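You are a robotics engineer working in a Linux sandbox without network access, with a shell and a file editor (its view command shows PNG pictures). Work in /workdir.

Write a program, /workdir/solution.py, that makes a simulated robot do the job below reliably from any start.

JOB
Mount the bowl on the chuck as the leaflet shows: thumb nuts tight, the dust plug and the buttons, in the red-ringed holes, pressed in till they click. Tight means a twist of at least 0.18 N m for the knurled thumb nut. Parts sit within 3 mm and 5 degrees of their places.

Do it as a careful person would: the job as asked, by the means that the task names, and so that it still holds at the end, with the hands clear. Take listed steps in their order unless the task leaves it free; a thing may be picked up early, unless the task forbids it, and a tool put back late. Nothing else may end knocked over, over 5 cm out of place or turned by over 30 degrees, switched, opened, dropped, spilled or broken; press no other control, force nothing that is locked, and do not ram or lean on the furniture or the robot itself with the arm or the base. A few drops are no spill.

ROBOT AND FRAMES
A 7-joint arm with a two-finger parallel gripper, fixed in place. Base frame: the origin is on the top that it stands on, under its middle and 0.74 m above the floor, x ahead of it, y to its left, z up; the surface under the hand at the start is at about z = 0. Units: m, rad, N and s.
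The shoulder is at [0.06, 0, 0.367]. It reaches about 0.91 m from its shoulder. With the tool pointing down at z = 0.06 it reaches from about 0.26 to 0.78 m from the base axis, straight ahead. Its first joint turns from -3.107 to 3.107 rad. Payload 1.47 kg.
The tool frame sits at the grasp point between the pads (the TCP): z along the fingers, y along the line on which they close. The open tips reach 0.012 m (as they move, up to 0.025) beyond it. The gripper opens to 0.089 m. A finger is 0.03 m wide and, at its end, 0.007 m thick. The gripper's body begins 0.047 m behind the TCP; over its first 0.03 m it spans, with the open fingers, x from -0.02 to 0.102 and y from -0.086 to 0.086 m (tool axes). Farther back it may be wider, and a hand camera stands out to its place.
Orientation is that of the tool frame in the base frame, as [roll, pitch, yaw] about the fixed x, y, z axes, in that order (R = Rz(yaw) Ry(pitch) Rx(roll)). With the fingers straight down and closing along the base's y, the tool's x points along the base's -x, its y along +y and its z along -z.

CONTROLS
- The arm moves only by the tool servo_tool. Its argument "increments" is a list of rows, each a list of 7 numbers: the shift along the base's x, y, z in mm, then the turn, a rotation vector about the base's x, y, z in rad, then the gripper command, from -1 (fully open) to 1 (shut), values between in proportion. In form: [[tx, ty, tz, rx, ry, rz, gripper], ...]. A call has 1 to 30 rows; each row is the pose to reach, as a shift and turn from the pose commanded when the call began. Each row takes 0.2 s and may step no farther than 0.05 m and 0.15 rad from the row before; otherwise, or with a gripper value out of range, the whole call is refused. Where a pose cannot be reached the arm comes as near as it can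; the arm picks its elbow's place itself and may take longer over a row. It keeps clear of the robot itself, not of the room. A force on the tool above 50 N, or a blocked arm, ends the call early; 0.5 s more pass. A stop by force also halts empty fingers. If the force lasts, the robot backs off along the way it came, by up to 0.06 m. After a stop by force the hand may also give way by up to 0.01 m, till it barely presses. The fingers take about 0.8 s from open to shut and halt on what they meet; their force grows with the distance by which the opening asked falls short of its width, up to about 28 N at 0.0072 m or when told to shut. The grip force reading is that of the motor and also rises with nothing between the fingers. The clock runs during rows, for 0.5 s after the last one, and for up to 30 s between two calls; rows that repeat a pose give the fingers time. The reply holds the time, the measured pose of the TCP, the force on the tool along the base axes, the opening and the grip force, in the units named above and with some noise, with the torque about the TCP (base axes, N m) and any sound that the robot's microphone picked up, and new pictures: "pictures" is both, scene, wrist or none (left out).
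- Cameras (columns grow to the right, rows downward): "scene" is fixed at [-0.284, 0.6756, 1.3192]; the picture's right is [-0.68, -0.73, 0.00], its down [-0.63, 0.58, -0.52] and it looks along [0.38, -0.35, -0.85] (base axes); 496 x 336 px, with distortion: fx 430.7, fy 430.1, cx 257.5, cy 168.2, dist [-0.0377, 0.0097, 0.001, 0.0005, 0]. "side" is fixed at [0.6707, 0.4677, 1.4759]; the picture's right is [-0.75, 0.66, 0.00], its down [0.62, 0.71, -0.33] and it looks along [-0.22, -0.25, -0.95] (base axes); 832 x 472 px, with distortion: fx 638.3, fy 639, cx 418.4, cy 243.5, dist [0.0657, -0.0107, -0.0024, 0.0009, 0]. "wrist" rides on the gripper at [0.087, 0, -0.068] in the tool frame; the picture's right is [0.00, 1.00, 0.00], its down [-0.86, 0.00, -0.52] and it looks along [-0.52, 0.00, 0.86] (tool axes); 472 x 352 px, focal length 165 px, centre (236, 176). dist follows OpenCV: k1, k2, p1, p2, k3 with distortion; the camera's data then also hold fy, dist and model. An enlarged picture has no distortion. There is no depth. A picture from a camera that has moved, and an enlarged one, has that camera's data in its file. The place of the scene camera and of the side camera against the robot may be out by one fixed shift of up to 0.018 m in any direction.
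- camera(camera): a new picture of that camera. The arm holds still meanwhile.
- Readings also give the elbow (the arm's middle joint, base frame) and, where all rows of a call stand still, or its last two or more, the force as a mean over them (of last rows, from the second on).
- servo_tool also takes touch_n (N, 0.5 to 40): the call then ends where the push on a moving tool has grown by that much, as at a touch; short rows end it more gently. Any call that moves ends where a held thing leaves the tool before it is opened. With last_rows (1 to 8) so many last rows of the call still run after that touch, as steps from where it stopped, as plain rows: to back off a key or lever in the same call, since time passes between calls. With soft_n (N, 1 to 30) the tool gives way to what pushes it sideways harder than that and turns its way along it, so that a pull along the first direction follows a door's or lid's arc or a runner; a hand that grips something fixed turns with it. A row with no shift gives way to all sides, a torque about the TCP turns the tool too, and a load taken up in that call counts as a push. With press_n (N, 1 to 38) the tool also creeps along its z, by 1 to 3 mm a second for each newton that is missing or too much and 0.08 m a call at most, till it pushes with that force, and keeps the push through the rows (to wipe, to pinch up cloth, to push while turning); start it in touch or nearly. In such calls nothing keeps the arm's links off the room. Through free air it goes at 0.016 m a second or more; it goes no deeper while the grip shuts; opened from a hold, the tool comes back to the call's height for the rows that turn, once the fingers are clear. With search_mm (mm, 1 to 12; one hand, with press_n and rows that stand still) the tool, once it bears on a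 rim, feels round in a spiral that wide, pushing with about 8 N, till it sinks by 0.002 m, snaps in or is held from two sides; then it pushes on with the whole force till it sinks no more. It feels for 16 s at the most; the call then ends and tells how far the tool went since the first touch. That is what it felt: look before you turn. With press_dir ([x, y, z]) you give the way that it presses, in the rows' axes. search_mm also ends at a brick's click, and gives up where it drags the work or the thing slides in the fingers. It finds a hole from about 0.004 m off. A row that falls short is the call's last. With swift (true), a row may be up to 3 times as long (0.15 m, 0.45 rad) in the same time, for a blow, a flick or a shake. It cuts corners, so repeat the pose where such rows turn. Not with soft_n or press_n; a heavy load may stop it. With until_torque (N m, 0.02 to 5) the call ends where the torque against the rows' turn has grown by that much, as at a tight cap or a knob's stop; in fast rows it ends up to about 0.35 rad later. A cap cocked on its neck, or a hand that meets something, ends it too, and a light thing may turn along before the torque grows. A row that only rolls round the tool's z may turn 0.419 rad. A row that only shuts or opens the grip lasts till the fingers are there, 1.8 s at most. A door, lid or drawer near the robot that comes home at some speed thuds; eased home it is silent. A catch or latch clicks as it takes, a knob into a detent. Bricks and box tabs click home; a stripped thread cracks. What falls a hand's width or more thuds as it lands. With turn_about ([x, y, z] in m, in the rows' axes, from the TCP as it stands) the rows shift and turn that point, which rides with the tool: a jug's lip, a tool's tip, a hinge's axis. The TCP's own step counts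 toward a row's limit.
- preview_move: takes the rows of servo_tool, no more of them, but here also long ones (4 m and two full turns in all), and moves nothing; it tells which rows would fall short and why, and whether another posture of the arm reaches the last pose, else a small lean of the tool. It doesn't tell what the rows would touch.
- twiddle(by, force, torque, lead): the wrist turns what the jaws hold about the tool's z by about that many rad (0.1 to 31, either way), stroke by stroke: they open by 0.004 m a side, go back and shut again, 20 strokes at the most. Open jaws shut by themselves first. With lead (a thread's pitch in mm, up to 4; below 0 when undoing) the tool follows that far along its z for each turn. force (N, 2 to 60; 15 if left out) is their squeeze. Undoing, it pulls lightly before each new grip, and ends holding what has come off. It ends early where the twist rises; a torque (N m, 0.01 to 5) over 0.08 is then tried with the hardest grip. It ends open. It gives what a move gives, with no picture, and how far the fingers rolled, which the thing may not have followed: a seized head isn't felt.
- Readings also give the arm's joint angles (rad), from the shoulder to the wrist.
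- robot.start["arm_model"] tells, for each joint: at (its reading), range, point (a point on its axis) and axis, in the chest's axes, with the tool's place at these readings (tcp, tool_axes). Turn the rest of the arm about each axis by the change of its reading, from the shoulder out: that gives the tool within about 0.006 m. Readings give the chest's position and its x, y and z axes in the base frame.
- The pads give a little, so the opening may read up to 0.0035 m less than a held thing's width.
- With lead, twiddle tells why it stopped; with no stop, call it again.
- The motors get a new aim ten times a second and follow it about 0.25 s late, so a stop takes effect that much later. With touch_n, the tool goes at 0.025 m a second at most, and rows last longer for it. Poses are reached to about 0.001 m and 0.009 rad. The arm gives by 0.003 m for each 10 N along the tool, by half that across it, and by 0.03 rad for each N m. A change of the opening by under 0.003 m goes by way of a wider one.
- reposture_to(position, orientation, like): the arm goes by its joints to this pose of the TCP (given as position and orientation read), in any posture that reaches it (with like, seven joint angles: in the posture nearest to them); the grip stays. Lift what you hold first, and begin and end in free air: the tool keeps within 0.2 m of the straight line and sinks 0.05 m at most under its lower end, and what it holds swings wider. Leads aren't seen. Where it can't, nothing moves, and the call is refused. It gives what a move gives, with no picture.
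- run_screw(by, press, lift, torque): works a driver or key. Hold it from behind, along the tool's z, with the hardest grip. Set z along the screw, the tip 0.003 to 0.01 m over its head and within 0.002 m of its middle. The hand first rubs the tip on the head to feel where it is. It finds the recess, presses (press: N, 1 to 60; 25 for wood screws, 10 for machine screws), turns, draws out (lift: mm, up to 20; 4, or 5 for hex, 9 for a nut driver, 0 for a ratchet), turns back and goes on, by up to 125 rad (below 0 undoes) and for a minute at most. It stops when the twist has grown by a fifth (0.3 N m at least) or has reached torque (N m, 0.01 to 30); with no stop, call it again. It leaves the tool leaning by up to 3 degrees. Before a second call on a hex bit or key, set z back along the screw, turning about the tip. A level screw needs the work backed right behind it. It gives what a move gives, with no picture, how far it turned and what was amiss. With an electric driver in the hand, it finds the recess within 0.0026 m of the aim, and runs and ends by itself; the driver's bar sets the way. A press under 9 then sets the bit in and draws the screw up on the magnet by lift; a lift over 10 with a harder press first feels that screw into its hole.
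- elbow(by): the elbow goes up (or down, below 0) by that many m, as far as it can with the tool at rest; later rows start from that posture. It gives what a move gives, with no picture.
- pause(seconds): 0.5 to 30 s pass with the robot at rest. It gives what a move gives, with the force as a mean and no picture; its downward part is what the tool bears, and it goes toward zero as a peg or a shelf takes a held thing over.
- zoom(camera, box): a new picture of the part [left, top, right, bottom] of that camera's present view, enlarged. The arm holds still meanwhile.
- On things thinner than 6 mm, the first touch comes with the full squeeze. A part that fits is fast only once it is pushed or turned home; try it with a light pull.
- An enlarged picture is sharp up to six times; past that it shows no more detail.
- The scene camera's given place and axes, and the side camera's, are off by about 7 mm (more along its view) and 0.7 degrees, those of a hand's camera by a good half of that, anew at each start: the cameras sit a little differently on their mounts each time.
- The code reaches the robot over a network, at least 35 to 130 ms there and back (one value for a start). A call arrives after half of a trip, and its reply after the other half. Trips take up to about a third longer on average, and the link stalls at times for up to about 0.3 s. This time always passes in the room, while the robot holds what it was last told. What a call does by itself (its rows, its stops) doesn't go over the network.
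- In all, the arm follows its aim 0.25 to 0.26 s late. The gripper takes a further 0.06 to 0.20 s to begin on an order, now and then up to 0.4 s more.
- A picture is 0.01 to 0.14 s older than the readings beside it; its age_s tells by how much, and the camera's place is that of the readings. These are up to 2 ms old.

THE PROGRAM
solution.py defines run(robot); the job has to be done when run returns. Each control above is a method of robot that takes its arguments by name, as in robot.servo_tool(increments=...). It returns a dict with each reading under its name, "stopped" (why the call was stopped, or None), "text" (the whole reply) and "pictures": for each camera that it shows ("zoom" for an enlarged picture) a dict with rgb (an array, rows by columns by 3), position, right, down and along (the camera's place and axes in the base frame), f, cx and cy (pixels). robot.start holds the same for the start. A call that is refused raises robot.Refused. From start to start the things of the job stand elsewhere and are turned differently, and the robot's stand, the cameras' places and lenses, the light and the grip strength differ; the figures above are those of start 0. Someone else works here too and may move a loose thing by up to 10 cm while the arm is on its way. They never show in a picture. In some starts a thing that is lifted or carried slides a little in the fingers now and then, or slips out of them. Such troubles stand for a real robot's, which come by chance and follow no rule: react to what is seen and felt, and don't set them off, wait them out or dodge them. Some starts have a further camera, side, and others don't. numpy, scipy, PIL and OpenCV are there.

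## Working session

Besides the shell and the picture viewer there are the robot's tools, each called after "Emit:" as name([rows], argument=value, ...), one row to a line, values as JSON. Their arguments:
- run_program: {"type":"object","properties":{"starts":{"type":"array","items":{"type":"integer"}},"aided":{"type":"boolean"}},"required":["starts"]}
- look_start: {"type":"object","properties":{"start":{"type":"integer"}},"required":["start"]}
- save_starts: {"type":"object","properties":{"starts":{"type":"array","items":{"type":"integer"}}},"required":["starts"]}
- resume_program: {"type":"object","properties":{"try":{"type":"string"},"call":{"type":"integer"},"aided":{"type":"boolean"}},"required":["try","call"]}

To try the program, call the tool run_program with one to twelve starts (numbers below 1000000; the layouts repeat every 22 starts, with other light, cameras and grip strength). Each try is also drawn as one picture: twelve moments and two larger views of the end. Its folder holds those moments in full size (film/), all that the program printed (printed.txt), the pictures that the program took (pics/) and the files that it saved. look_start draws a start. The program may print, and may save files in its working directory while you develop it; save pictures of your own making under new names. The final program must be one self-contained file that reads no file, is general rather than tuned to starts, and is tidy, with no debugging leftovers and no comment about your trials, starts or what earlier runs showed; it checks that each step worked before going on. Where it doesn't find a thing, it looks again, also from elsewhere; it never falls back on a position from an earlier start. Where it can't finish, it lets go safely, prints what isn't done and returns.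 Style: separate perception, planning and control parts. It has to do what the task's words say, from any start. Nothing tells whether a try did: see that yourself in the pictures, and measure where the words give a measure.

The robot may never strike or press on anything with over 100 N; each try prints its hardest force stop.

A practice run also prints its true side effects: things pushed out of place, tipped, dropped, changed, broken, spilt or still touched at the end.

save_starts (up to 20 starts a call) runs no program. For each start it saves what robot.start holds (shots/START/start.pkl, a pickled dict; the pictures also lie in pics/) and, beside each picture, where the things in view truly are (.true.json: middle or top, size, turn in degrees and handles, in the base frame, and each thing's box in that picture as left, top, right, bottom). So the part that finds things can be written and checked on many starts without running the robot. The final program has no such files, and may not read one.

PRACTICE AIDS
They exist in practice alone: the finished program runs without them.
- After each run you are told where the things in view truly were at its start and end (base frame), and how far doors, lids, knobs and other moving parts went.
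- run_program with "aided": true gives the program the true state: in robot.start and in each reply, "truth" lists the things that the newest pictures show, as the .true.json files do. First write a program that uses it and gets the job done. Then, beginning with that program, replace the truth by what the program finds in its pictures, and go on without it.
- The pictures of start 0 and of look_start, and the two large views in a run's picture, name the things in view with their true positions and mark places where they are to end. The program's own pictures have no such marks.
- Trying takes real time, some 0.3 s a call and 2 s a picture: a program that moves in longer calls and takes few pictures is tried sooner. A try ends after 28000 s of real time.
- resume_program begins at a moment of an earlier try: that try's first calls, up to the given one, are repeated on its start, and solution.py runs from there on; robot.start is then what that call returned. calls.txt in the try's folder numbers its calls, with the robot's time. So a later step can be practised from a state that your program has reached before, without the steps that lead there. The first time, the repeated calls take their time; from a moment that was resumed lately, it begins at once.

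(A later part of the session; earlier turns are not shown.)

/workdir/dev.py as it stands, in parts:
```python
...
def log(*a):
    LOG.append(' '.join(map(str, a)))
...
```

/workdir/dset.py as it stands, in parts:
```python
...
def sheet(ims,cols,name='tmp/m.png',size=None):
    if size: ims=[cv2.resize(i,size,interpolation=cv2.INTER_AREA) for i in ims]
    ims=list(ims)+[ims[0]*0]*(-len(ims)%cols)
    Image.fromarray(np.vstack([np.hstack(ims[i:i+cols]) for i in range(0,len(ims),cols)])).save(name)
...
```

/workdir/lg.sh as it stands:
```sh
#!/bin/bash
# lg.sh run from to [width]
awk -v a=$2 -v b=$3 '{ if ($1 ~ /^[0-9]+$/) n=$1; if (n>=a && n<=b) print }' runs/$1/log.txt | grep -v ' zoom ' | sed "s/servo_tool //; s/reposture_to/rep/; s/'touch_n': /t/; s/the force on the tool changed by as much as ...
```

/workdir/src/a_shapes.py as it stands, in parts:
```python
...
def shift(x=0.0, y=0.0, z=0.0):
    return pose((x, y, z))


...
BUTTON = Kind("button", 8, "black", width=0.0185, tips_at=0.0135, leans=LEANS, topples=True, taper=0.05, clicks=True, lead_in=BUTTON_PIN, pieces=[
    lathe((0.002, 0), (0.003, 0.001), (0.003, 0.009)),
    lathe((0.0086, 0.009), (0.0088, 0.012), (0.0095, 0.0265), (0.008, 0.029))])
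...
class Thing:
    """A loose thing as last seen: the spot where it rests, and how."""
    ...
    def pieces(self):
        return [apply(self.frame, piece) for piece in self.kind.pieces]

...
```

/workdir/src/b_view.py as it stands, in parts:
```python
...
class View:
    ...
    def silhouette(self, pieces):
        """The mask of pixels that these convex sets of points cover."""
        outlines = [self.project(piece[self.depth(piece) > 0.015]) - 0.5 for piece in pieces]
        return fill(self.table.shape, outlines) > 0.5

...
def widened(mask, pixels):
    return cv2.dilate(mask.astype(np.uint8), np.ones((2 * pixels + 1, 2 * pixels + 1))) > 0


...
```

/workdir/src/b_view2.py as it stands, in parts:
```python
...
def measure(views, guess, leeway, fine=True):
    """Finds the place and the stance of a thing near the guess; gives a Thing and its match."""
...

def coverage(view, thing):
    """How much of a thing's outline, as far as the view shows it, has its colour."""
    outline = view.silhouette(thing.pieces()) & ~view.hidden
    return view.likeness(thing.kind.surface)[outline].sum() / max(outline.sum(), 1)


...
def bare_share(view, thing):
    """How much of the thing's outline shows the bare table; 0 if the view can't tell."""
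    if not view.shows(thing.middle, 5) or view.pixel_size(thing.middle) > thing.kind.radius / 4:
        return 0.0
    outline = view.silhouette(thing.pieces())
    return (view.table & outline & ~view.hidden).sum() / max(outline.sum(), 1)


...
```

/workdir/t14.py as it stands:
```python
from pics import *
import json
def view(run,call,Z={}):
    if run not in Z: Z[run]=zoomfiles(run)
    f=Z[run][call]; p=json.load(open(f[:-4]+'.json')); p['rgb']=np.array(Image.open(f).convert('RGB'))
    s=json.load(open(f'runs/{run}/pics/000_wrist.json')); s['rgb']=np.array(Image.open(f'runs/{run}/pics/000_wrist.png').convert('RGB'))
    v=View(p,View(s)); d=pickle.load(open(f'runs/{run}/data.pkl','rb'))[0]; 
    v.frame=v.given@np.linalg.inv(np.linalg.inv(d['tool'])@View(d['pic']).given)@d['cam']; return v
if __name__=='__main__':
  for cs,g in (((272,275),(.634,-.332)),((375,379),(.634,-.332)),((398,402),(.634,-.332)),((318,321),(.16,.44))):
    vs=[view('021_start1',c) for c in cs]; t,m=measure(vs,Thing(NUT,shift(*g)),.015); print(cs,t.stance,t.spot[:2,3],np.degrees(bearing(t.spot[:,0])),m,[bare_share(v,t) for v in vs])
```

```bash
cd /workdir && ./lg.sh 025_start2 334 348; echo; ./lg.sh 025_start8 58 72; echo;  ./lg.sh 025_start5 322 343; grep -n ' zoom ' runs/025_start2/log.txt | awk '$0~/:3[34][0-9] /' | cut -c1-60; grep -n ' zoom ' runs/025_start8/log.txt | awk '$0~/:[67][0-9] /' | cut -c1-60
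```

```text
334 759s (2,[0.0,0.0,57.6],0.22) -> [-0.0395,-0.3675,0.12] F [-0.1,-0.6,0.6] w 35.2 g0  
== inspect button lying [-0.02 -0.36]
335 760s (1,[0.0,0.0,0.0],-1.0) -> [-0.0398,-0.3679,0.1201] F [-0.11,0.03,-0.02] w 88.7 g0  
336 762s rep [-2.42  0.8   0.26  1.63  0.48  1.93 -2.65] -> [-0.0388,-0.3682,0.2202] F [-1.3,-0.7,-0.2] w 88.7 g0  
337 763s rep [-2.15  0.43  0.13  1.96  0.24  1.36 -2.69] -> [-0.0572,-0.3755,0.1756] F [0.1,0.6,0.8] w 88.7 g0  
338 765s rep [-1.89  0.07  0.    2.29 -0.    0.78 -2.73] -> [-0.0792,-0.423,0.2194] F [0.3,0.9,0.1] w 88.7 g0  
339 766s rep [-1.89  0.31 -0.    2.34 -0.    0.49 -2.73] -> [-0.0787,-0.4228,0.1184] F [-0.2,-0.1,0.3] w 88.7 g0  
   posture differs [-1.61  0.08 -0.18  2.47  0.02  0.59 -0.13]
342 771s rep [-1.79  0.08  0.    2.47 -0.    0.59 -0.11] -> [-0.0277,-0.3983,0.1664] F [0.6,0.4,0.2] w 88.7 g0  
== take button lying [-0.0222 -0.3608]
345 775s rep [-1.82  0.07  0.04  2.68 -0.63  0.32 -1.58] -> [-0.0185,-0.3592,0.1272] F [0.1,0.0,0.4] w 88.7 g0  
   way: ends upright cost 0.4 tilt -0.22 open 16 goal [-0.019  -0.3595  0.0305]
346 776s (1,[0.0,0.0,0.0],0.22) -> [-0.0186,-0.3594,0.1272] F [0.0,0.16,0.05] w 34.8 g0  
!! setback: the button is not where it was button lying [-0.0222 -0.3608]
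348 777s (1,[0.0,0.0,2.8],0.22) -> [-0.0186,-0.3593,0.1304] F [-0.2,-0.3,0.1] w 34.8 g0  

58 75s rep [-0.4   0.12 -0.    2.41  0.    0.61  2.12] -> [0.4513,-0.1632,0.1696] F [-0.4,0.4,0.8] w 88.8 g0  
== inspect button upright [ 0.2526 -0.2361]
   posture differs [-0.49  0.06 -0.19  2.69  0.03  0.4   2.23]
61 77s rep [-0.68  0.06 -0.    2.69  0.    0.4   2.25] -> [0.3314,-0.2186,0.1238] F [0.1,-0.2,0.3] w 88.8 g0  
64 82s rep [-0.89 -0.22 -0.    2.83 -0.    0.52 -0.47] -> [0.251,-0.235,0.1597] F [0.7,-0.8,0.0] w 88.8 g0  
65 83s rep [-0.89  0.03 -0.    2.84  0.    0.27 -0.47] -> [0.2511,-0.2347,0.1024] F [0.1,0.2,-1.0] w 88.8 g0  
== take button inverted [ 0.2539 -0.2342]
68 88s rep [-0.8  -0.36 -0.12  3.04 -0.62  0.25 -2.17] -> [0.2505,-0.2206,0.1602] F [-0.1,0.3,-0.6] w 88.8 g0  
69 90s rep [-0.96 -0.14 -0.07  2.98 -1.08  0.09 -1.79] -> [0.25,-0.2206,0.128] F [0.6,0.1,-0.1] w 88.8 g0  
   way: ends lying cost 2.6 tilt -0.27 open 16 goal [ 0.2502 -0.2205  0.0307]
70 91s (1,[0.0,0.0,0.0],0.22) -> [0.25,-0.2201,0.1275] F [0.09,-0.23,-0.24] w 34.3 g0  
!! setback: the button is not where it was button inverted [ 0.2539 -0.2342]
72 92s (1,[0.0,0.0,2.5],0.22) -> [0.2497,-0.2201,0.1293] F [0.1,-0.5,0.2] w 34.3 g0  

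322 664s rep [-0.17  0.35  0.    2.34 -0.    0.45  0.25] -> [0.4986,-0.0763,0.102] F [-0.9,0.8,-1.0] w 88.2 g0  
== take button upright [ 0.5003 -0.0777]
325 667s rep [-0.17  0.3   0.    2.33 -0.    0.51  0.35] -> [0.5003,-0.0773,0.1244] F [-0.1,-1.0,-0.1] w 88.2 g0  
   way: ends seated cost 0.0 tilt 0.00 open 16 goal [ 0.5003 -0.0777  0.0386]
326 669s (1,[0.0,0.0,0.0],0.22) -> [0.4998,-0.078,0.1244] F [-0.09,-0.2,-0.12] w 34.6 g0  
328 671s (2,[0.0,-0.0,-45.9],0.22,{t5}) -> [0.5012,-0.076,0.0801] F [-1.2,0.3,0.4] w 34.6 g0  
329 674s (9,[0.0,0.0,-40.0],0.22,{t4}) -> [0.5008,-0.0775,0.0394] F [0.5,-0.1,0.8] w 34.6 g0  
330 675s (2,[0.0,0.0,0.0],1.0) -> [0.5003,-0.0777,0.0391] F [-0.03,0.02,0.03] w 0.0 g23  
331 676s (1,[0.0,0.0,0.0],0.22) -> [0.5003,-0.0777,0.0391] F [0.02,-0.07,-0.12] w 35.1 g0  
332 679s (9,[0.0,0.0,40.0],0.22) -> [0.5011,-0.0778,0.0787] F [0.2,-0.3,0.8] w 35.1 g0  
333 681s (6,[0.0,0.0,60.5],0.22) -> [0.5005,-0.077,0.1385] F [0.0,-0.9,-0.4] w 35.1 g0  
!! setback: the fingers did not close on the button as they should button upright [ 0.5003 -0.0777]
334 682s (1,[0.0,0.0,0.0],-1.0) -> [0.5006,-0.077,0.1384] F [0.08,-0.03,-0.06] w 88.1 g0  
335 684s rep [-0.01 -0.02  0.    2.39  0.    0.77  1.25] -> [0.4751,-0.0027,0.2218] F [-0.4,0.7,0.2] w 88.1 g0  
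== inspect button upright [ 0.4538 -0.1074]
337 686s rep [-0.35  0.09  0.    2.44  0.    0.62  1.32] -> [0.45,-0.1438,0.1724] F [0.6,-0.2,0.2] w 88.1 g0  
340 689s rep [-0.28  0.17  0.    2.33  0.    0.64  0.14] -> [0.4875,-0.1225,0.1729] F [-0.5,0.4,-0.1] w 88.1 g0  
== take button lying [ 0.4518 -0.109 ]
   no way
!! setback: the button cannot be reached button lying [ 0.4518 -0.109 ]
343 693s rep [-0.08 -0.07  0.    2.45  0.    0.76  1.6 ] -> [0.4597,-0.0309,0.2219] F [0.0,-0.3,-0.2] w 88.1 g0  
443:340 zoom [ 63.   0. 408. 257.] None
444:341 zoom [177.  37. 294. 125.] None
447:343 zoom [117.  82. 354. 259.] None
448:344 zoom [195. 143. 275. 202.] None
453:347 zoom [184. 107. 286. 184.] None
61:60 zoom [197. 138. 277. 197.] None
65:62 zoom [ 69.   0. 396. 244.] None
66:63 zoom [180.  45. 288. 126.] None
69:66 zoom [ 70.  45. 399. 289.] None
70:67 zoom [179. 126. 287. 207.] None
76:71 zoom [184. 109. 283. 183.] None
81:75 zoom [ 79.  52. 390. 284.] None
84:77 zoom [ 70.   0. 398. 245.] None
85:78 zoom [180.  43. 288. 123.] None
```

View /workdir/runs/025_start3/film.png

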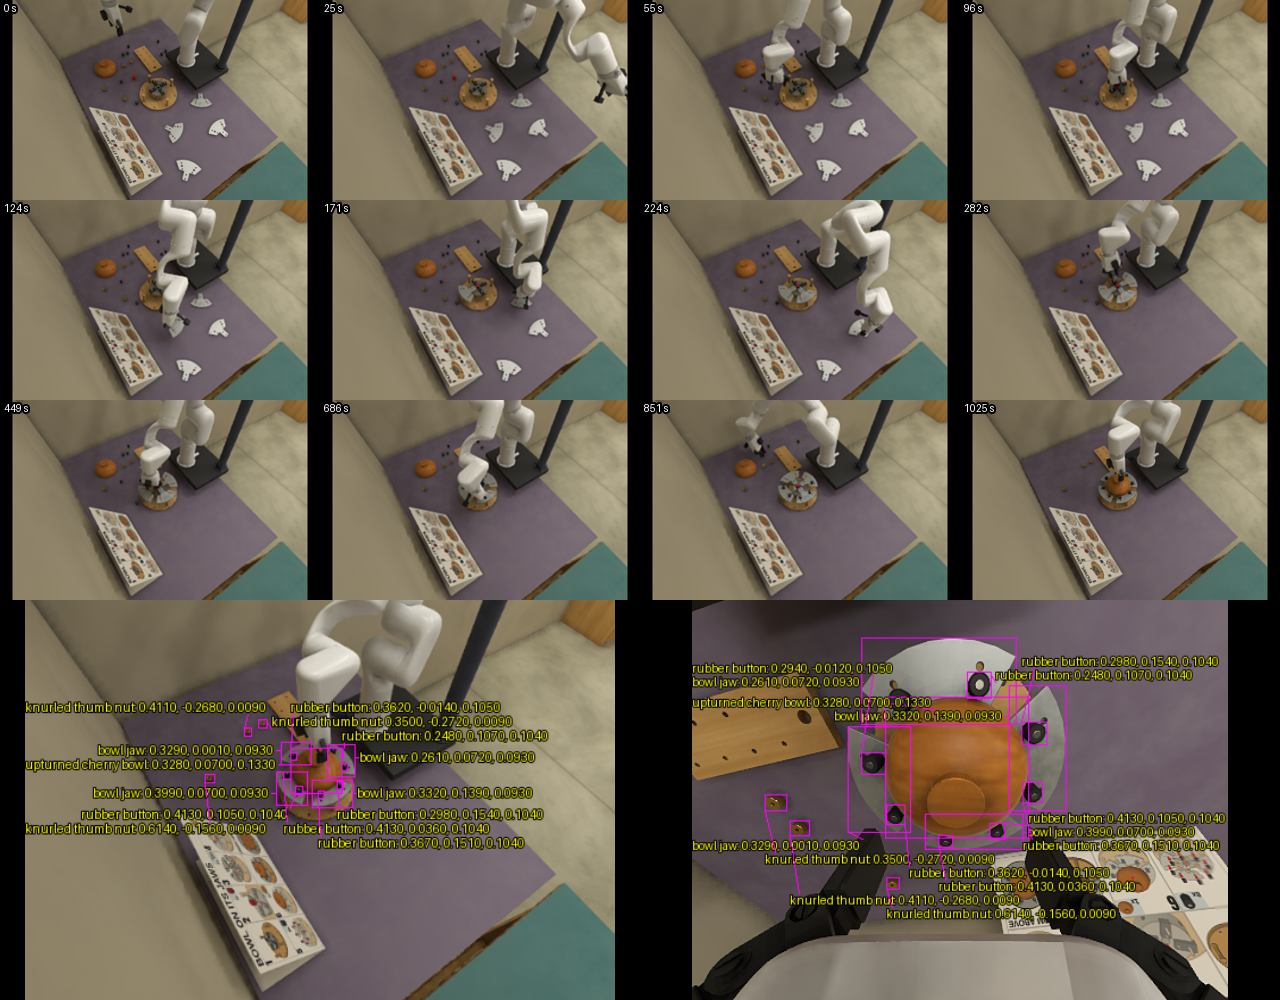

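```bash
cd /workdir && cat > pics.py <<'E'
import sys,glob,re
from dset import *
def zoomfiles(run):
    calls=[int(l.split()[0]) for l in open(f'runs/{run}/log.txt') if ' zoom ' in l[:12]]
    files=sorted(glob.glob(f'runs/{run}/pics/*_zoom.png'),key=lambda f:int(f.split('/')[-1].split('_')[0]))
    assert len(calls)==len(files),(len(calls),len(files))
    return dict(zip(calls,files))
if __name__=='__main__':
    ims=[]
    for a in sys.argv[1:]:
        if '_' in a: Z=zoomfiles(a); continue
        c=int(a); c=min(k for k in Z if k>=c)
        im=np.array(Image.open(Z[c]).convert('RGB')); cv2.putText(im,str(c),(5,22),0,.7,(0,255,0),2); ims.append(im)
    sheet(ims,4,size=(378,282))
E
python pics.py 025_start2 341 344 347 481 025_start8 63 67 71 290 025_start5 324 327 339 342
```

```text
(no output)
```

View /workdir/tmp/m.png

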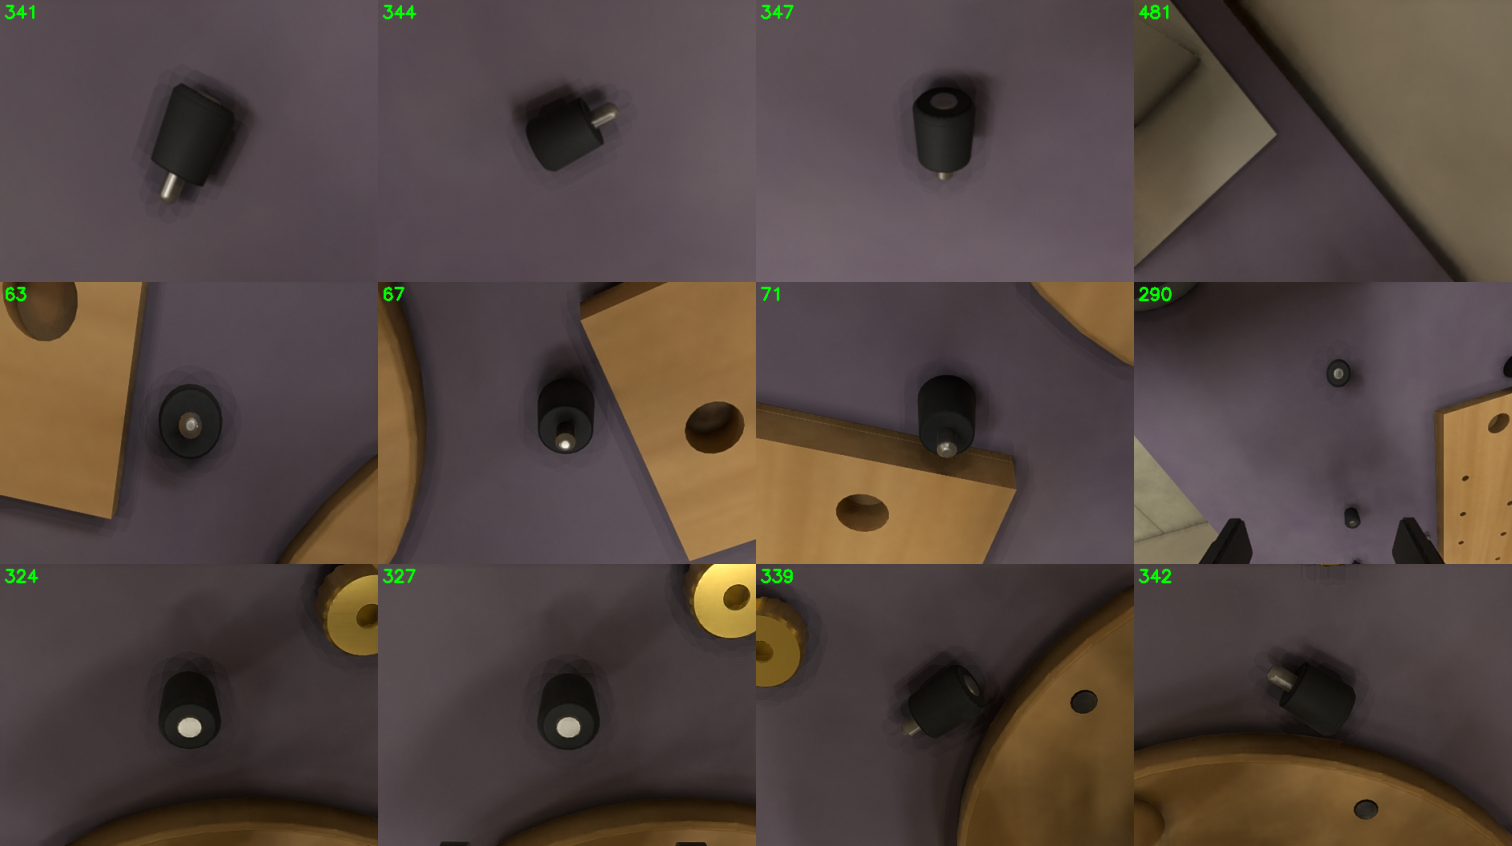

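```bash
cd /workdir && cat > t17.py <<'E'
from t14 import *
ims=[]
for run,cs,g in (('025_start2',(341,344,347),(-.0222,-.3608)),('025_start8',(63,67,71),(.2539,-.2342))):
    vs=[view(run,c) for c in cs]; t,m=measure(vs[:2],Thing(BUTTON,shift(*g)),.015); print(t.stance,t.spot[:2,3],m,[bare_share(v,t) for v in vs])
    for v in vs:
        im=np.clip(v.rgb*1.6,0,255).astype(np.uint8).copy(); o=v.silhouette(t.pieces()); im[v.table&o]=(255,0,0)
        c,_=cv2.findContours(o.astype(np.uint8),cv2.RETR_EXTERNAL,cv2.CHAIN_APPROX_NONE); cv2.drawContours(im,c,-1,(0,255,0),1); ims.append(im[60:300,100:380])
        print(np.percentile(v.light[v.table&o],[10,50,90]),np.percentile(v.light[v.table&~widened(o,3)],[1,10,50]),np.percentile(v.red[o],[10,50,90]),np.percentile(v.blue[o],[10,50,90]))
sheet(ims,3,size=(420,360))
E
python t17.py; cat dset.py | head -60
```

```text
lying [-0.0238 -0.3609] 0.6769628 [np.float64(0.11568386568386568), np.float64(0.16776267718836768), np.float64(0.27297939778129954)]
[-0.8345 -0.3321 -0.1969] [-0.662  -0.0637  0.0012] [0.0033 0.0221 0.1013] [-0.1137 -0.0551  0.0232]
[-1.6483 -0.94   -0.2656] [-0.4145 -0.0497  0.0011] [0.0108 0.046  0.1379] [-0.1477 -0.0747 -0.008 ]
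[-1.9307 -1.1023 -0.2666] [-0.5764 -0.1252  0.0053] [0.0071 0.0396 0.1526] [-0.1166 -0.0511  0.0231]
inverted [ 0.2528 -0.2349] 0.5461612 [np.float64(0.09297015168814222), np.float64(0.16036282731473558), np.float64(0.19333129397369225)]
[-1.0077 -0.6039 -0.2061] [-0.5419 -0.2527  0.0034] [0.0002 0.0201 0.1295] [-0.1382 -0.0521 -0.0174]
[-1.5471 -0.5313 -0.0329] [-0.8433 -0.2526  0.0014] [0.012  0.1038 0.1891] [-0.1965 -0.0914  0.0126]
[-1.9525 -1.1175 -0.1257] [-0.3928 -0.1241  0.0022] [-0.0052  0.0665  0.1456] [-0.1479 -0.0537  0.0343]
import pickle,time,glob,sys
from PIL import Image
exec(''.join(open(f).read() for f in sorted(glob.glob('src/[abc]_*.py'))))
np.set_printoptions(precision=4,suppress=True,linewidth=170)
SETS={int(f.split('start')[1].split('/')[0]):f for f in glob.glob('runs/01[678]_start*/data.pkl')}
def load(s):
    D=pickle.load(open(SETS[s],'rb')); D['cast']=View(D['start']['pictures']['wrist']); return D
def sheet(ims,cols,name='tmp/m.png',size=None):
    if size: ims=[cv2.resize(i,size,interpolation=cv2.INTER_AREA) for i in ims]
    ims=list(ims)+[ims[0]*0]*(-len(ims)%cols)
    Image.fromarray(np.vstack([np.hstack(ims[i:i+cols]) for i in range(0,len(ims),cols)])).save(name)
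def full(s):
    D=load(s); S=[View(p,D['cast']) for tag,p,*_ in D['shots'] if tag=='survey']; D['fixed']=[View(p) for k,p in D['start']['pictures'].items() if k!='wrist']
    tm=TableMap(S+D['fixed']); V=[View(p,D['cast']) for tag,p,*_ in D['shots'] if tag=='chuck']
    mount=np.linalg.inv(pose(D['start']['position'],Rotation.from_euler('xyz',D['start']['orientation']).as_rotvec()))@D['cast'].given
    for v,x in zip(S+V,D['shots']): v.frame=v.given=x[2]@mount
    f=f'tmp/calb{s}.pkl'
    try: C,seat=pickle.load(open(f,'rb'))
    except: C,seat=calibrate(V+S,find_chuck(S,tm)); pickle.dump((C,seat),open(f,'wb'))
    P=[(tag[1],View(p,D['cast']),T,w) for tag,p,T,w,q in D['shots'] if tag[0]=='part']
    for p in P: p[1].given=p[2]@mount
    for v in S+V+[p[1] for p in P]: v.frame=v.given@seat
    for v,(tag,p,T,w,q) in zip(S+V+[p[1] for p in P],D['shots']): v.hidden=v.silhouette([x.outline() for x in STAND]+[apply(T,x) for x in hand_pieces(w)])
    D.update(S=S,V=V,P=P,C=C,seat=seat,tm=TableMap(S+D['fixed'])); return D
```

View /workdir/tmp/m.png

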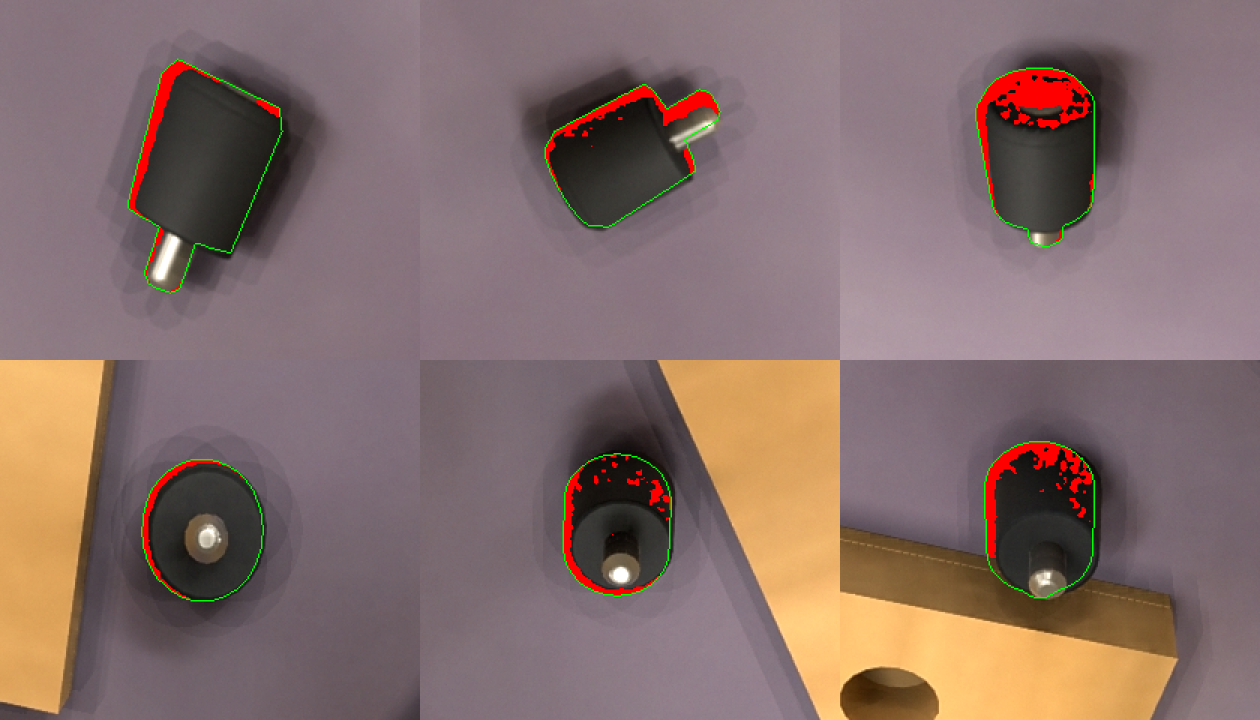

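```bash
cd /workdir && ./lg.sh 025_start4 420 445 170; echo; ./lg.sh 025_start7 314 330 170
```

```text
== take button upright [ 0.1465 -0.0887]
422 826s rep [ 0.82 -1.34 -1.5   2.89 -1.19  1.79 -2.58] -> [0.1689,-0.0878,0.1291] F [0.0,0.4,-0.7] w 88.5 g0  
   way: ends seated cost 5.1 tilt 0.50 open 16 goal [ 0.1489 -0.0887  0.0427]
423 828s (1,[0.0,0.0,0.0],0.22) -> [0.1687,-0.0886,0.129] F [0.02,-0.12,0.04] w 34.4 g0  
425 831s (2,[0.0,0.0,-50.9],0.22,{t5}) -> [0.1686,-0.0868,0.0777] F [-0.3,0.3,0.4] w 34.4 g0  
426 833s (9,[-19.2,0.0,-35.1],0.22,{t4}) -> [0.1481,-0.0878,0.0425] F [-0.4,-0.5,0.3] w 34.4 g0  
427 834s (2,[0.0,0.0,0.0],1.0) -> [0.1491,-0.0882,0.0427] F [-0.07,-0.1,0.06] w 18.7 g28  
428 837s (9,[34.2,-20.7,12.0],1.0) -> [0.1833,-0.1085,0.0543] F [0.0,0.1,0.8] w 18.7 g28  
429 839s (8,[0.0,0.0,88.5],1.0) -> [0.1825,-0.1083,0.1432] F [0.6,-0.4,-0.4] w 18.7 g28  
== fit button upright [0.2483 0.104 ]
430 842s rep [ 0.26 -0.32 -0.07  2.8   0.35  1.07 -2.65] -> [0.2517,0.1036,0.1882] F [-0.8,0.2,-0.7] w 18.7 g29  
   way: ends seated cost 2.8 tilt 0.50 open 16 goal [0.2508 0.1032 0.1317]
   slid button [ 2.7  0.  -4.8] pitch 0.0
   no way
!! setback: the button cannot be brought over its seat button upright [ 0.1465 -0.0887]
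432 843s (2,[0.0,0.0,11.8],1.0) -> [0.251,0.1035,0.1996] F [-0.2,-0.5,-1.1] w 18.7 g28  
== put_down seated
433 846s rep [-0.58 -0.11 -0.05  2.77  0.17  0.44 -1.32] -> [0.3369,-0.1911,0.1533] F [-0.5,0.8,0.4] w 18.7 g28  
REFUSED rep it found no way there; nothing moved
   posture differs [-0.76  0.01 -0.26  2.76  0.12  0.09 -0.68]
434 847s rep [-0.98  0.02 -0.05  2.75  0.08  0.09 -0.66] -> [0.2588,-0.3399,0.1521] F [0.1,-0.5,-0.4] w 18.7 g28  
435 850s rep [-1.43  0.14 -0.01  2.74  0.01 -0.24 -0.01] -> [0.12,-0.4369,0.1599] F [0.3,-0.9,-0.2] w 18.7 g28  
436 851s rep [-1.43  0.23 -0.    2.73  0.01 -0.32 -0.  ] -> [0.1196,-0.4375,0.1378] F [-0.7,0.7,0.1] w 18.7 g28  
   way: ends upright cost 1.3 tilt 0.50 open 16 goal [ 0.1191 -0.4375  0.0372]
   slid button [-0.7 -0.   1.3] pitch 0.0
438 852s rep [-1.43  0.22 -0.    2.73  0.01 -0.32 -0.  ] -> [0.1193,-0.437,0.1393] F [-0.8,0.5,0.1] w 18.7 g28  
   way: ends upright cost 0.6 tilt 0.50 open 16 goal [ 0.1191 -0.4375  0.0387]
440 855s (3,[0.0,-0.0,-60.5],1.0,{t4}) -> [0.1194,-0.4366,0.0795] F [0.7,0.2,-0.2] w 18.7 g28  
441 858s (8,[0.0,0.0,-37.0],1.0,{t3}) -> [0.119,-0.4377,0.042] F [1.0,0.3,-0.6] w 18.7 g28  
442 859s (17,[0.0,0.0,-8.0],1.0,{t1.5}) -> [0.1192,-0.4368,0.0404] F [-0.5,-0.2,0.8] w 18.7 g28 row 7: the force on the tool changed by as much as was asked; th 
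443 860s (1,[0.0,0.0,0.0],0.22) -> [0.1192,-0.4367,0.0403] F [-0.1,-0.13,0.17] w 34.0 g0  
444 862s (5,[-0.1,-0.7,38.3],0.22) -> [0.1188,-0.4379,0.0789] F [-0.3,0.4,-0.8] w 34.0 g0  
445 863s (2,[0.0,0.0,50.0],0.22) -> [0.1191,-0.4392,0.1284] F [0.5,-1.0,1.1] w 34.0 g0  
== inspect button upright [ 0.634  -0.1074]

== take thumb nut upright [0.3873 0.2254]
315 562s rep [ 0.6   0.18  0.    2.52  0.    0.45 -0.97] -> [0.3875,0.2252,0.1238] F [-0.5,-0.2,0.5] w 88.7 g0  
   way: ends seated cost 0.3 tilt 0.00 open 16 goal [0.3873 0.2254 0.032 ]
316 563s (1,[0.0,0.0,0.0],0.06) -> [0.3875,0.2252,0.1238] F [0.1,-0.27,-0.09] w 41.8 g0  
318 566s (2,[0.0,0.0,-51.8],0.06,{t5}) -> [0.3866,0.2251,0.0734] F [0.3,0.2,-0.1] w 41.8 g0  
319 568s (8,[0.0,0.0,-40.0],0.06,{t4}) -> [0.3868,0.2266,0.0322] F [-0.2,0.7,0.7] w 41.8 g0  
320 570s (2,[0.0,0.0,0.0],1.0) -> [0.3867,0.2265,0.0322] F [-0.04,-0.02,0.37] w 26.1 g28  
321 572s (8,[0.0,0.0,40.0],1.0) -> [0.3866,0.2247,0.0711] F [0.1,0.4,-0.2] w 26.1 g28  
322 574s (6,[0.0,0.0,60.5],1.0) -> [0.3877,0.2258,0.1317] F [-0.1,0.3,-1.3] w 26.1 g28  
== fit thumb nut upright [0.3299 0.024 ]
323 575s rep [ 0.57  0.07  0.04  2.51 -0.01  0.56 -0.96] -> [0.3884,0.226,0.1596] F [0.3,0.1,-0.7] w 26.1 g28  
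324 577s rep [ 0.09 -0.41  0.    2.92 -0.    0.63 -0.95] -> [0.3298,0.025,0.1773] F [0.1,0.7,-1.6] w 26.1 g28  
   way: ends seated cost 1.4 tilt -0.00 open 16 goal [0.3299 0.0252 0.1302]
   slid thumb nut [ -0.1   0.  -11. ] pitch -2.3
   no way
!! setback: the thumb nut cannot be brought over its seat thumb nut upright [0.3873 0.2254]
326 578s (3,[0.0,0.0,22.7],1.0) -> [0.3292,0.0259,0.2008] F [0.0,-0.2,0.3] w 26.1 g28  
== put_down seated
327 580s rep [ 0.66  0.3  -0.    2.33 -0.    0.47  0.  ] -> [0.4204,0.2807,0.1254] F [-1.0,0.2,-1.0] w 26.1 g28  
   way: ends upright cost 0.4 tilt 0.04 open 16 goal [0.4199 0.2807 0.0212]
   slid thumb nut [-0.4 -0.  10.5] pitch 0.0
329 582s rep [ 0.66  0.28 -0.    2.33 -0.    0.49  0.  ] -> [0.4203,0.281,0.132] F [0.0,-0.3,-0.8] w 26.1 g28  
   way: ends upright cost 0.0 tilt 0.04 open 16 goal [0.4199 0.2807 0.0317]
```

```bash
cd /workdir && ./lg.sh 025_start2 193 206 170; echo; ./lg.sh 025_start7 448 462 170; for r in runs/025*; do echo $r; grep -h 'slid' $r/log.txt | tr '\n' ';'; echo; grep -h 'insert' $r/log.txt | sed 's/   insert //; s/calls//; s/ True//' | tr '\n' ';'; echo;  grep -h 'coverage' $r/log.txt | sed 's/   coverage//' | tr '\n' ' '; echo; grep -c REFUSED $r/log.txt; grep -c 'posture differs' $r/log.txt; done
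```

```text
== take jaw upright [0.2116 0.271 ]
   posture differs [ 0.88 -0.01  0.25  2.78  0.01  0.37  2.16]
195 293s rep [ 1.13 -0.    0.    2.77 -0.    0.37  2.17] -> [0.1974,0.2944,0.1234] F [0.0,-0.1,0.4] w 88.8 g0  
   way: ends seated cost 0.1 tilt 0.00 open 16 goal [0.1975 0.2946 0.0268]
196 294s (1,[0.0,0.0,0.0],-0.03) -> [0.1976,0.2945,0.1234] F [0.16,-0.01,-0.1] w 46.0 g0  
198 297s (2,[0.0,0.0,-56.5],-0.03,{t5}) -> [0.1972,0.2947,0.0662] F [-0.2,-0.5,0.6] w 46.0 g0  
199 300s (9,[0.0,0.0,-40.0],-0.03,{t4}) -> [0.1976,0.2952,0.0267] F [0.4,-0.5,1.0] w 46.0 g0  
200 301s (2,[0.0,0.0,0.0],1.0) -> [0.1975,0.2948,0.0266] F [0.13,0.16,0.62] w 29.7 g28  
201 303s (9,[0.0,0.0,40.0],1.0) -> [0.1983,0.2951,0.054] F [-0.7,0.1,0.1] w 0.0 g21 row 8: the held thing left the tool; the commanded pose is now t 
202 305s (7,[-0.8,-0.5,73.3],1.0) -> [0.1967,0.2943,0.1264] F [0.6,-1.5,0.4] w 0.0 g21  
!! setback: the jaw is not in the fingers jaw upright [0.2116 0.271 ]
203 306s (1,[0.0,0.0,3.6],1.0) -> [0.1971,0.2944,0.1309] F [0.2,-0.4,-1.3] w 0.0 g21  
204 308s (1,[0.0,0.0,0.0],-1.0) -> [0.1974,0.2949,0.1306] F [0.02,0.02,-0.17] w 88.5 g0  
205 310s rep [ 1.28 -0.12 -0.    2.5  -0.    0.76  2.53] -> [0.1722,0.3686,0.2223] F [-0.7,0.5,0.6] w 88.5 g0  
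== inspect jaw upright [0.211  0.2704]

== take button upright [ 0.3515 -0.2671]
450 929s rep [-0.74  0.17  0.    2.52  0.    0.45 -1.  ] -> [0.3514,-0.2672,0.1244] F [-0.9,-0.4,-0.4] w 88.7 g0  
   way: ends seated cost 0.1 tilt 0.00 open 16 goal [ 0.3515 -0.2671  0.0386]
451 931s (1,[0.0,0.0,0.0],0.22) -> [0.3514,-0.2672,0.1243] F [0.07,0.04,0.09] w 34.5 g0  
453 933s (2,[0.0,-0.0,-45.9],0.22,{t5}) -> [0.3505,-0.2674,0.0769] F [-0.4,-0.1,0.4] w 34.5 g0  
454 936s (9,[0.0,0.0,-40.0],0.22,{t4}) -> [0.352,-0.2668,0.0387] F [0.1,-0.5,-0.5] w 34.5 g0  
455 937s (2,[0.0,0.0,0.0],1.0) -> [0.3521,-0.2667,0.0386] F [0.11,0.14,-0.16] w 18.9 g28  
456 940s (9,[0.0,0.0,40.0],1.0) -> [0.3514,-0.2679,0.0683] F [0.0,-0.1,0.1] w 0.1 g20 row 9: the held thing left the tool; the commanded pose is now t 
457 941s (6,[0.1,0.8,70.8],1.0) -> [0.3505,-0.2664,0.14] F [0.1,0.1,-0.8] w 0.1 g20  
!! setback: the button is not in the fingers button upright [ 0.3515 -0.2671]
458 943s (1,[0.0,0.0,0.0],-1.0) -> [0.3507,-0.2665,0.1397] F [-0.02,-0.08,-0.07] w 88.7 g0  
459 945s rep [-0.94 -0.06  0.    2.44  0.    0.76 -1.78] -> [0.2974,-0.3246,0.2213] F [-0.1,-0.2,-0.2] w 88.7 g0  
== inspect button upright [ 0.3337 -0.2684]
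461 947s rep [-0.98  0.17  0.    2.52  0.    0.44 -1.82] -> [0.2789,-0.3288,0.1242] F [-0.3,0.2,0.0] w 88.7 g0  
runs/025_start2
   slid dust plug [-1.4 -0.   0.4] pitch -0.0;   slid dust plug [ 0.  -0.   1.5] pitch -0.0;   slid jaw [-0.7 -0.   1.2] pitch 0.5;   slid jaw [-0.6  0.   1.6] pitch -0.7;   slid jaw [-0.8  0.   2.7] pitch -2.9;   slid thumb nut [0.  0.  2.5] pitch -0.0;
dust plug  2 off [-0.1  0.2 -1.2];jaw  3 off [-0.4  1.2 -0.8];jaw  2 off [0.  0.4 0.5];jaw  2 off [-0.1 -0.5  0.2];jaw  2 off [ 0.1 -0.   0.7];thumb nut  2 off [-0.2 -0.2  6. ];button  3 off [ 0.4  0.3 -0.1];button  3 off [-0.4 -0.   0. ];button  3 off [-0.  -1.6 -3.7];button  4 off [ 0.5 -0.7 -3. ];button  3 off [ 1.9 -0.3 -2.7];button  3 off [ 0.4 -0.2 -4. ];button  3 off [ 0.6  0.2 -3. ];
 0.94  0.97  0.84  0.89  0.85  0.75  0.87  0.58  0.82 
1
25
runs/025_start3
   slid button [-1.9  0.   0.5] pitch -0.0;   slid button [ 0.   0.  -1.5] pitch -0.0;
dust plug  3 off [ 1.  -0.3 -0.2];jaw  3 off [ 0.3  1.5 -0.8];jaw  3 off [-0.2 -1.   0.4];jaw  2 off [0.3 0.4 0.5];jaw  3 off [-0.7  0.8  0.1];thumb nut  2 off [-0.4  0.2  5.8];button  3 off [ 0.4  1.4 -0.1];button  3 off [-0.   0.1  0.2];button  3 off [ 1.4  0.3 -3. ];button  3 off [-2.5  0.4 -1.8];button  3 off [-0.5 -0.8 -2.6];button  3 off [-2.8 -1.  -2.2];button  3 off [ 2.2 -0.  -1.4];button  3 off [-1.9  2.1 -2.3];bowl  3 off [-1.7  0.6 -2.2];
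 0.96  0.97  0.85  0.99  0.87  0.96  0.55  0.79  0.80  0.78  0.98 
0
2
runs/025_start4
   slid dust plug [0. 0. 2.] pitch 0.0;   slid jaw [-0.4 -0.   1.5] pitch -2.7;   slid thumb nut [0.  0.  3.5] pitch -0.0;   slid button [ 2.7  0.  -4.8] pitch 0.0;   slid button [-0.7 -0.   1.3] pitch 0.0;   slid bowl [-0. -0.  2.] pitch 0.0;
dust plug  3 off [-0.3 -0.9  1.9];jaw  3 off [-0.8  0.8 -0.1];jaw  3 off [-1.2 -0.6 -0.2];jaw  2 off [0.3 0.1 1. ];jaw  3 off [0.3 0.3 0. ];thumb nut  2 off [0.4 0.4 9.5];button  3 off [-0.2  0.4  0.1];button  3 off [ 0.5 -0.2 -0.3];button  3 off [ 2.5  0.4 -3. ];button  3 off [-1.6  0.3 -2.9];button  3 off [ 1.3  0.9 -3.3];button  3 off [ 0.1 -0.3 -1.2];button  3 off [-0.2 -0.2 -2.9];button  3 off [ 1.1  1.  -2.1];bowl  2 off [-0.2 -0.  -1.8];
 0.93  0.58  0.84  0.85  0.85  0.85  0.47  0.86  0.75  0.82  0.96 
1
7
runs/025_start5
   slid dust plug [-0.   0.   1.5] pitch 0.0;   slid jaw [-0.5 -0.   1.1] pitch 0.6;   slid button [ 2.3 -0.  -0.9] pitch 0.0;   slid button [ 1.4  0.  -0.4] pitch -0.0;   slid button [0.  0.  1.5] pitch -0.0;   slid button [-0.5 -0.  -2.5] pitch 0.0;   slid button [0.5 0.  2.5] pitch 0.0;   slid button [-0.5 -0.  -2.5] pitch 0.0;   slid button [0.5 0.  2.5] pitch 0.0;
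dust plug  3 off [-0.4  0.9  2.2];jaw  2 off [-0.4  0.   2. ];jaw  2 off [0.2 0.1 0. ];jaw  2 off [-0.1  0.2  1.8];jaw  2 off [ 0.1 -0.1  0.2];thumb nut  2 off [-0.3 -0.1  6.4];button  3 off [ 1.   0.2 -0.1];button  3 off [0.1 0.1 0.3];button  3 off [ 0.7  0.2 -2.6];button  3 off [ 1.3 -0.2 -3.5];button  3 off [ 1.3 -0.1 -2.8];button  3 off [-0.5 -0.4  0.1];button  3 off [ 0.5  0.1 -1.9];
 0.93  0.97  0.60  0.79  0.86  0.77  0.87  0.52  0.86 
1
6
runs/025_start7
   slid dust plug [-2.9 -0.   0.8] pitch -0.0;   slid jaw [-0.6  0.   1.5] pitch -1.8;   slid thumb nut [ -0.1   0.  -11. ] pitch -2.3;   slid thumb nut [-0.4 -0.  10.5] pitch 0.0;   slid button [-0.6  0.  -2.9] pitch 0.0;   slid button [ 0.5 -0.   2.5] pitch -0.0;   slid button [-0.5  0.  -2.5] pitch 0.0;   slid button [ 0.5 -0.   2.5] pitch -0.0;   slid bowl [ 0. -0. -4.] pitch 0.0;
dust plug  3 off [0.5 0.1 3.2];jaw  3 off [-1.2 -0.8 -0.8];jaw  3 off [ 0.7  0.1 -0.8];jaw  3 off [-0.4 -0.2 -0.3];jaw  3 off [-0.9  0.1 -0.9];thumb nut  2 off [0.1 0.2 6.2];button  3 off [0.3 0.5 3.1];button  3 off [-0.2  0.2 -0.1];button  3 off [ 0.5  0.6 -2.5];button  3 off [ 0.1 -0.9 -2.6];button  3 off [ 1.3 -0.1 -2.4];button  3 off [-0.3 -0.1 -2.9];button  4 off [ 0.2  0.8 -3.6];button  3 off [ 0.1  0.4 -2.4];bowl  2 off [ 0.7  0.4 -0.7];
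 0.93  0.47  0.60  0.88  0.80  0.71  0.88  0.87  0.68  0.79  0.98 
2
8
runs/025_start8
   slid button [-1.   0.  -2.8] pitch 0.0;   slid button [-1.4 -0.   0.4] pitch -0.0;
dust plug  4 off [0.8 0.3 2.6];jaw  3 off [-0.2 -0.8  0.2];jaw  3 off [0.4 0.4 0. ];jaw  3 off [ 0.9 -1.1 -0.1];jaw  3 off [ 0.5 -1.1  0. ];thumb nut  2 off [ 0.2 -0.1  6.1];button  3 off [0.5 0.3 3. ];button  3 off [-0.2  0.8 -0.2];button  3 off [ 1.3  0.3 -1.1];button  3 off [ 0.8 -0.1 -2.3];button  3 off [ 0.4  0.  -1.1];button  3 off [-1.6  2.1 -3.1];button  4 off [-1.2 -0.3 -4.1];
 0.95  0.99  0.82  0.85  0.80  0.83  0.97  0.78  0.80 
0
18
```

```bash
cd /workdir && cat t11.py t12.py; python t12.py 'runs/025*' 2>&1 | tail -30 | cut -c1-200
```

```text
from dset import *
class L: pass
def records(pat,tag):
    for f in sorted(glob.glob(f'runs/{pat}/data.pkl')):
        for d in pickle.load(open(f,'rb')):
            if d['tag']!=tag: continue
            l=L(); l.cast,l.level=d['cast'],d['level']; v=View(d['pic'],l); v.frame=d['tool']@d['cam']
            v.hidden=v.silhouette([apply(d['tool'],p) for p in hand_pieces(d['opening'])])
            d['view']=v; d['run']=f.split('/')[1]; yield d
KIND={k.name:k for k in KINDS}
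def true_slide(d):
    k=KIND[d['more'][0]]; F=d['tool']@np.linalg.inv(d['more'][1]); mid=apply(F,(0,0,k.height/2))
    c=[t for t in d['truth'] or [] if np.linalg.norm(np.array(t['centre'])-mid)<.025]
    return (np.round(1e3*d['tool'][:3,:3].T@(c[0]['centre']-mid),1),c[0]['tilt']) if c else None
if __name__=='__main__':
    for d in records(sys.argv[1],'hand'): print(d['run'],d['call'],d['more'][0],true_slide(d),'w%.1f'%(d['opening']*1e3))
from t11 import *
ims=[]
for d in records(sys.argv[1],'hand'):
    k=KIND[d['more'][0]]; v=d['view']; T=d['tool']; F=T@np.linalg.inv(d['more'][1]); t=time.time()
    if len(sys.argv)>2 and k.name not in sys.argv[2]: continue
    G=jaw_in_hand(v,T,F) if k is JAW else round_part_in_hand(v,k,T,F)
    c=(0,0,k.height/2)
    print(d['run'][4:],d['call'],k.name,'true',true_slide(d),'fit',None if G is None else (np.round(1e3*T[:3,:3].T@(apply(G,c)-apply(F,c)),1),round(float(np.degrees((T[:3,:3].T@pose_gap(F,G)[1])[1])),1)),'%.1fs'%(time.time()-t))
    im=v.rgb.copy()
    if G is not None:
        for m,col in ((v.silhouette([apply(G,p) for p in k.pieces]),(0,255,0)),(v.hidden,(0,0,255)),(v.surfaces[k.surface],(255,0,255))): cv2.drawContours(im,cv2.findContours(m.astype(np.uint8),1,1)[0],-1,col,1)
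    cv2.putText(im,str(d['call']),(5,22),0,.7,(0,255,0),2); ims.append(im)
sheet(ims[:12],4,size=(378,282))
Traceback (most recent call last):
  File "/workdir/t12.py", line 13, in <module>
    sheet(ims[:12],4,size=(378,282))
    ~~~~~^^^^^^^^^^^^^^^^^^^^^^^^^^^
  File "/workdir/dset.py", line 10, in sheet
    ims=list(ims)+[ims[0]*0]*(-len(ims)%cols)
                   ~~~^^^
IndexError: list index out of range
```

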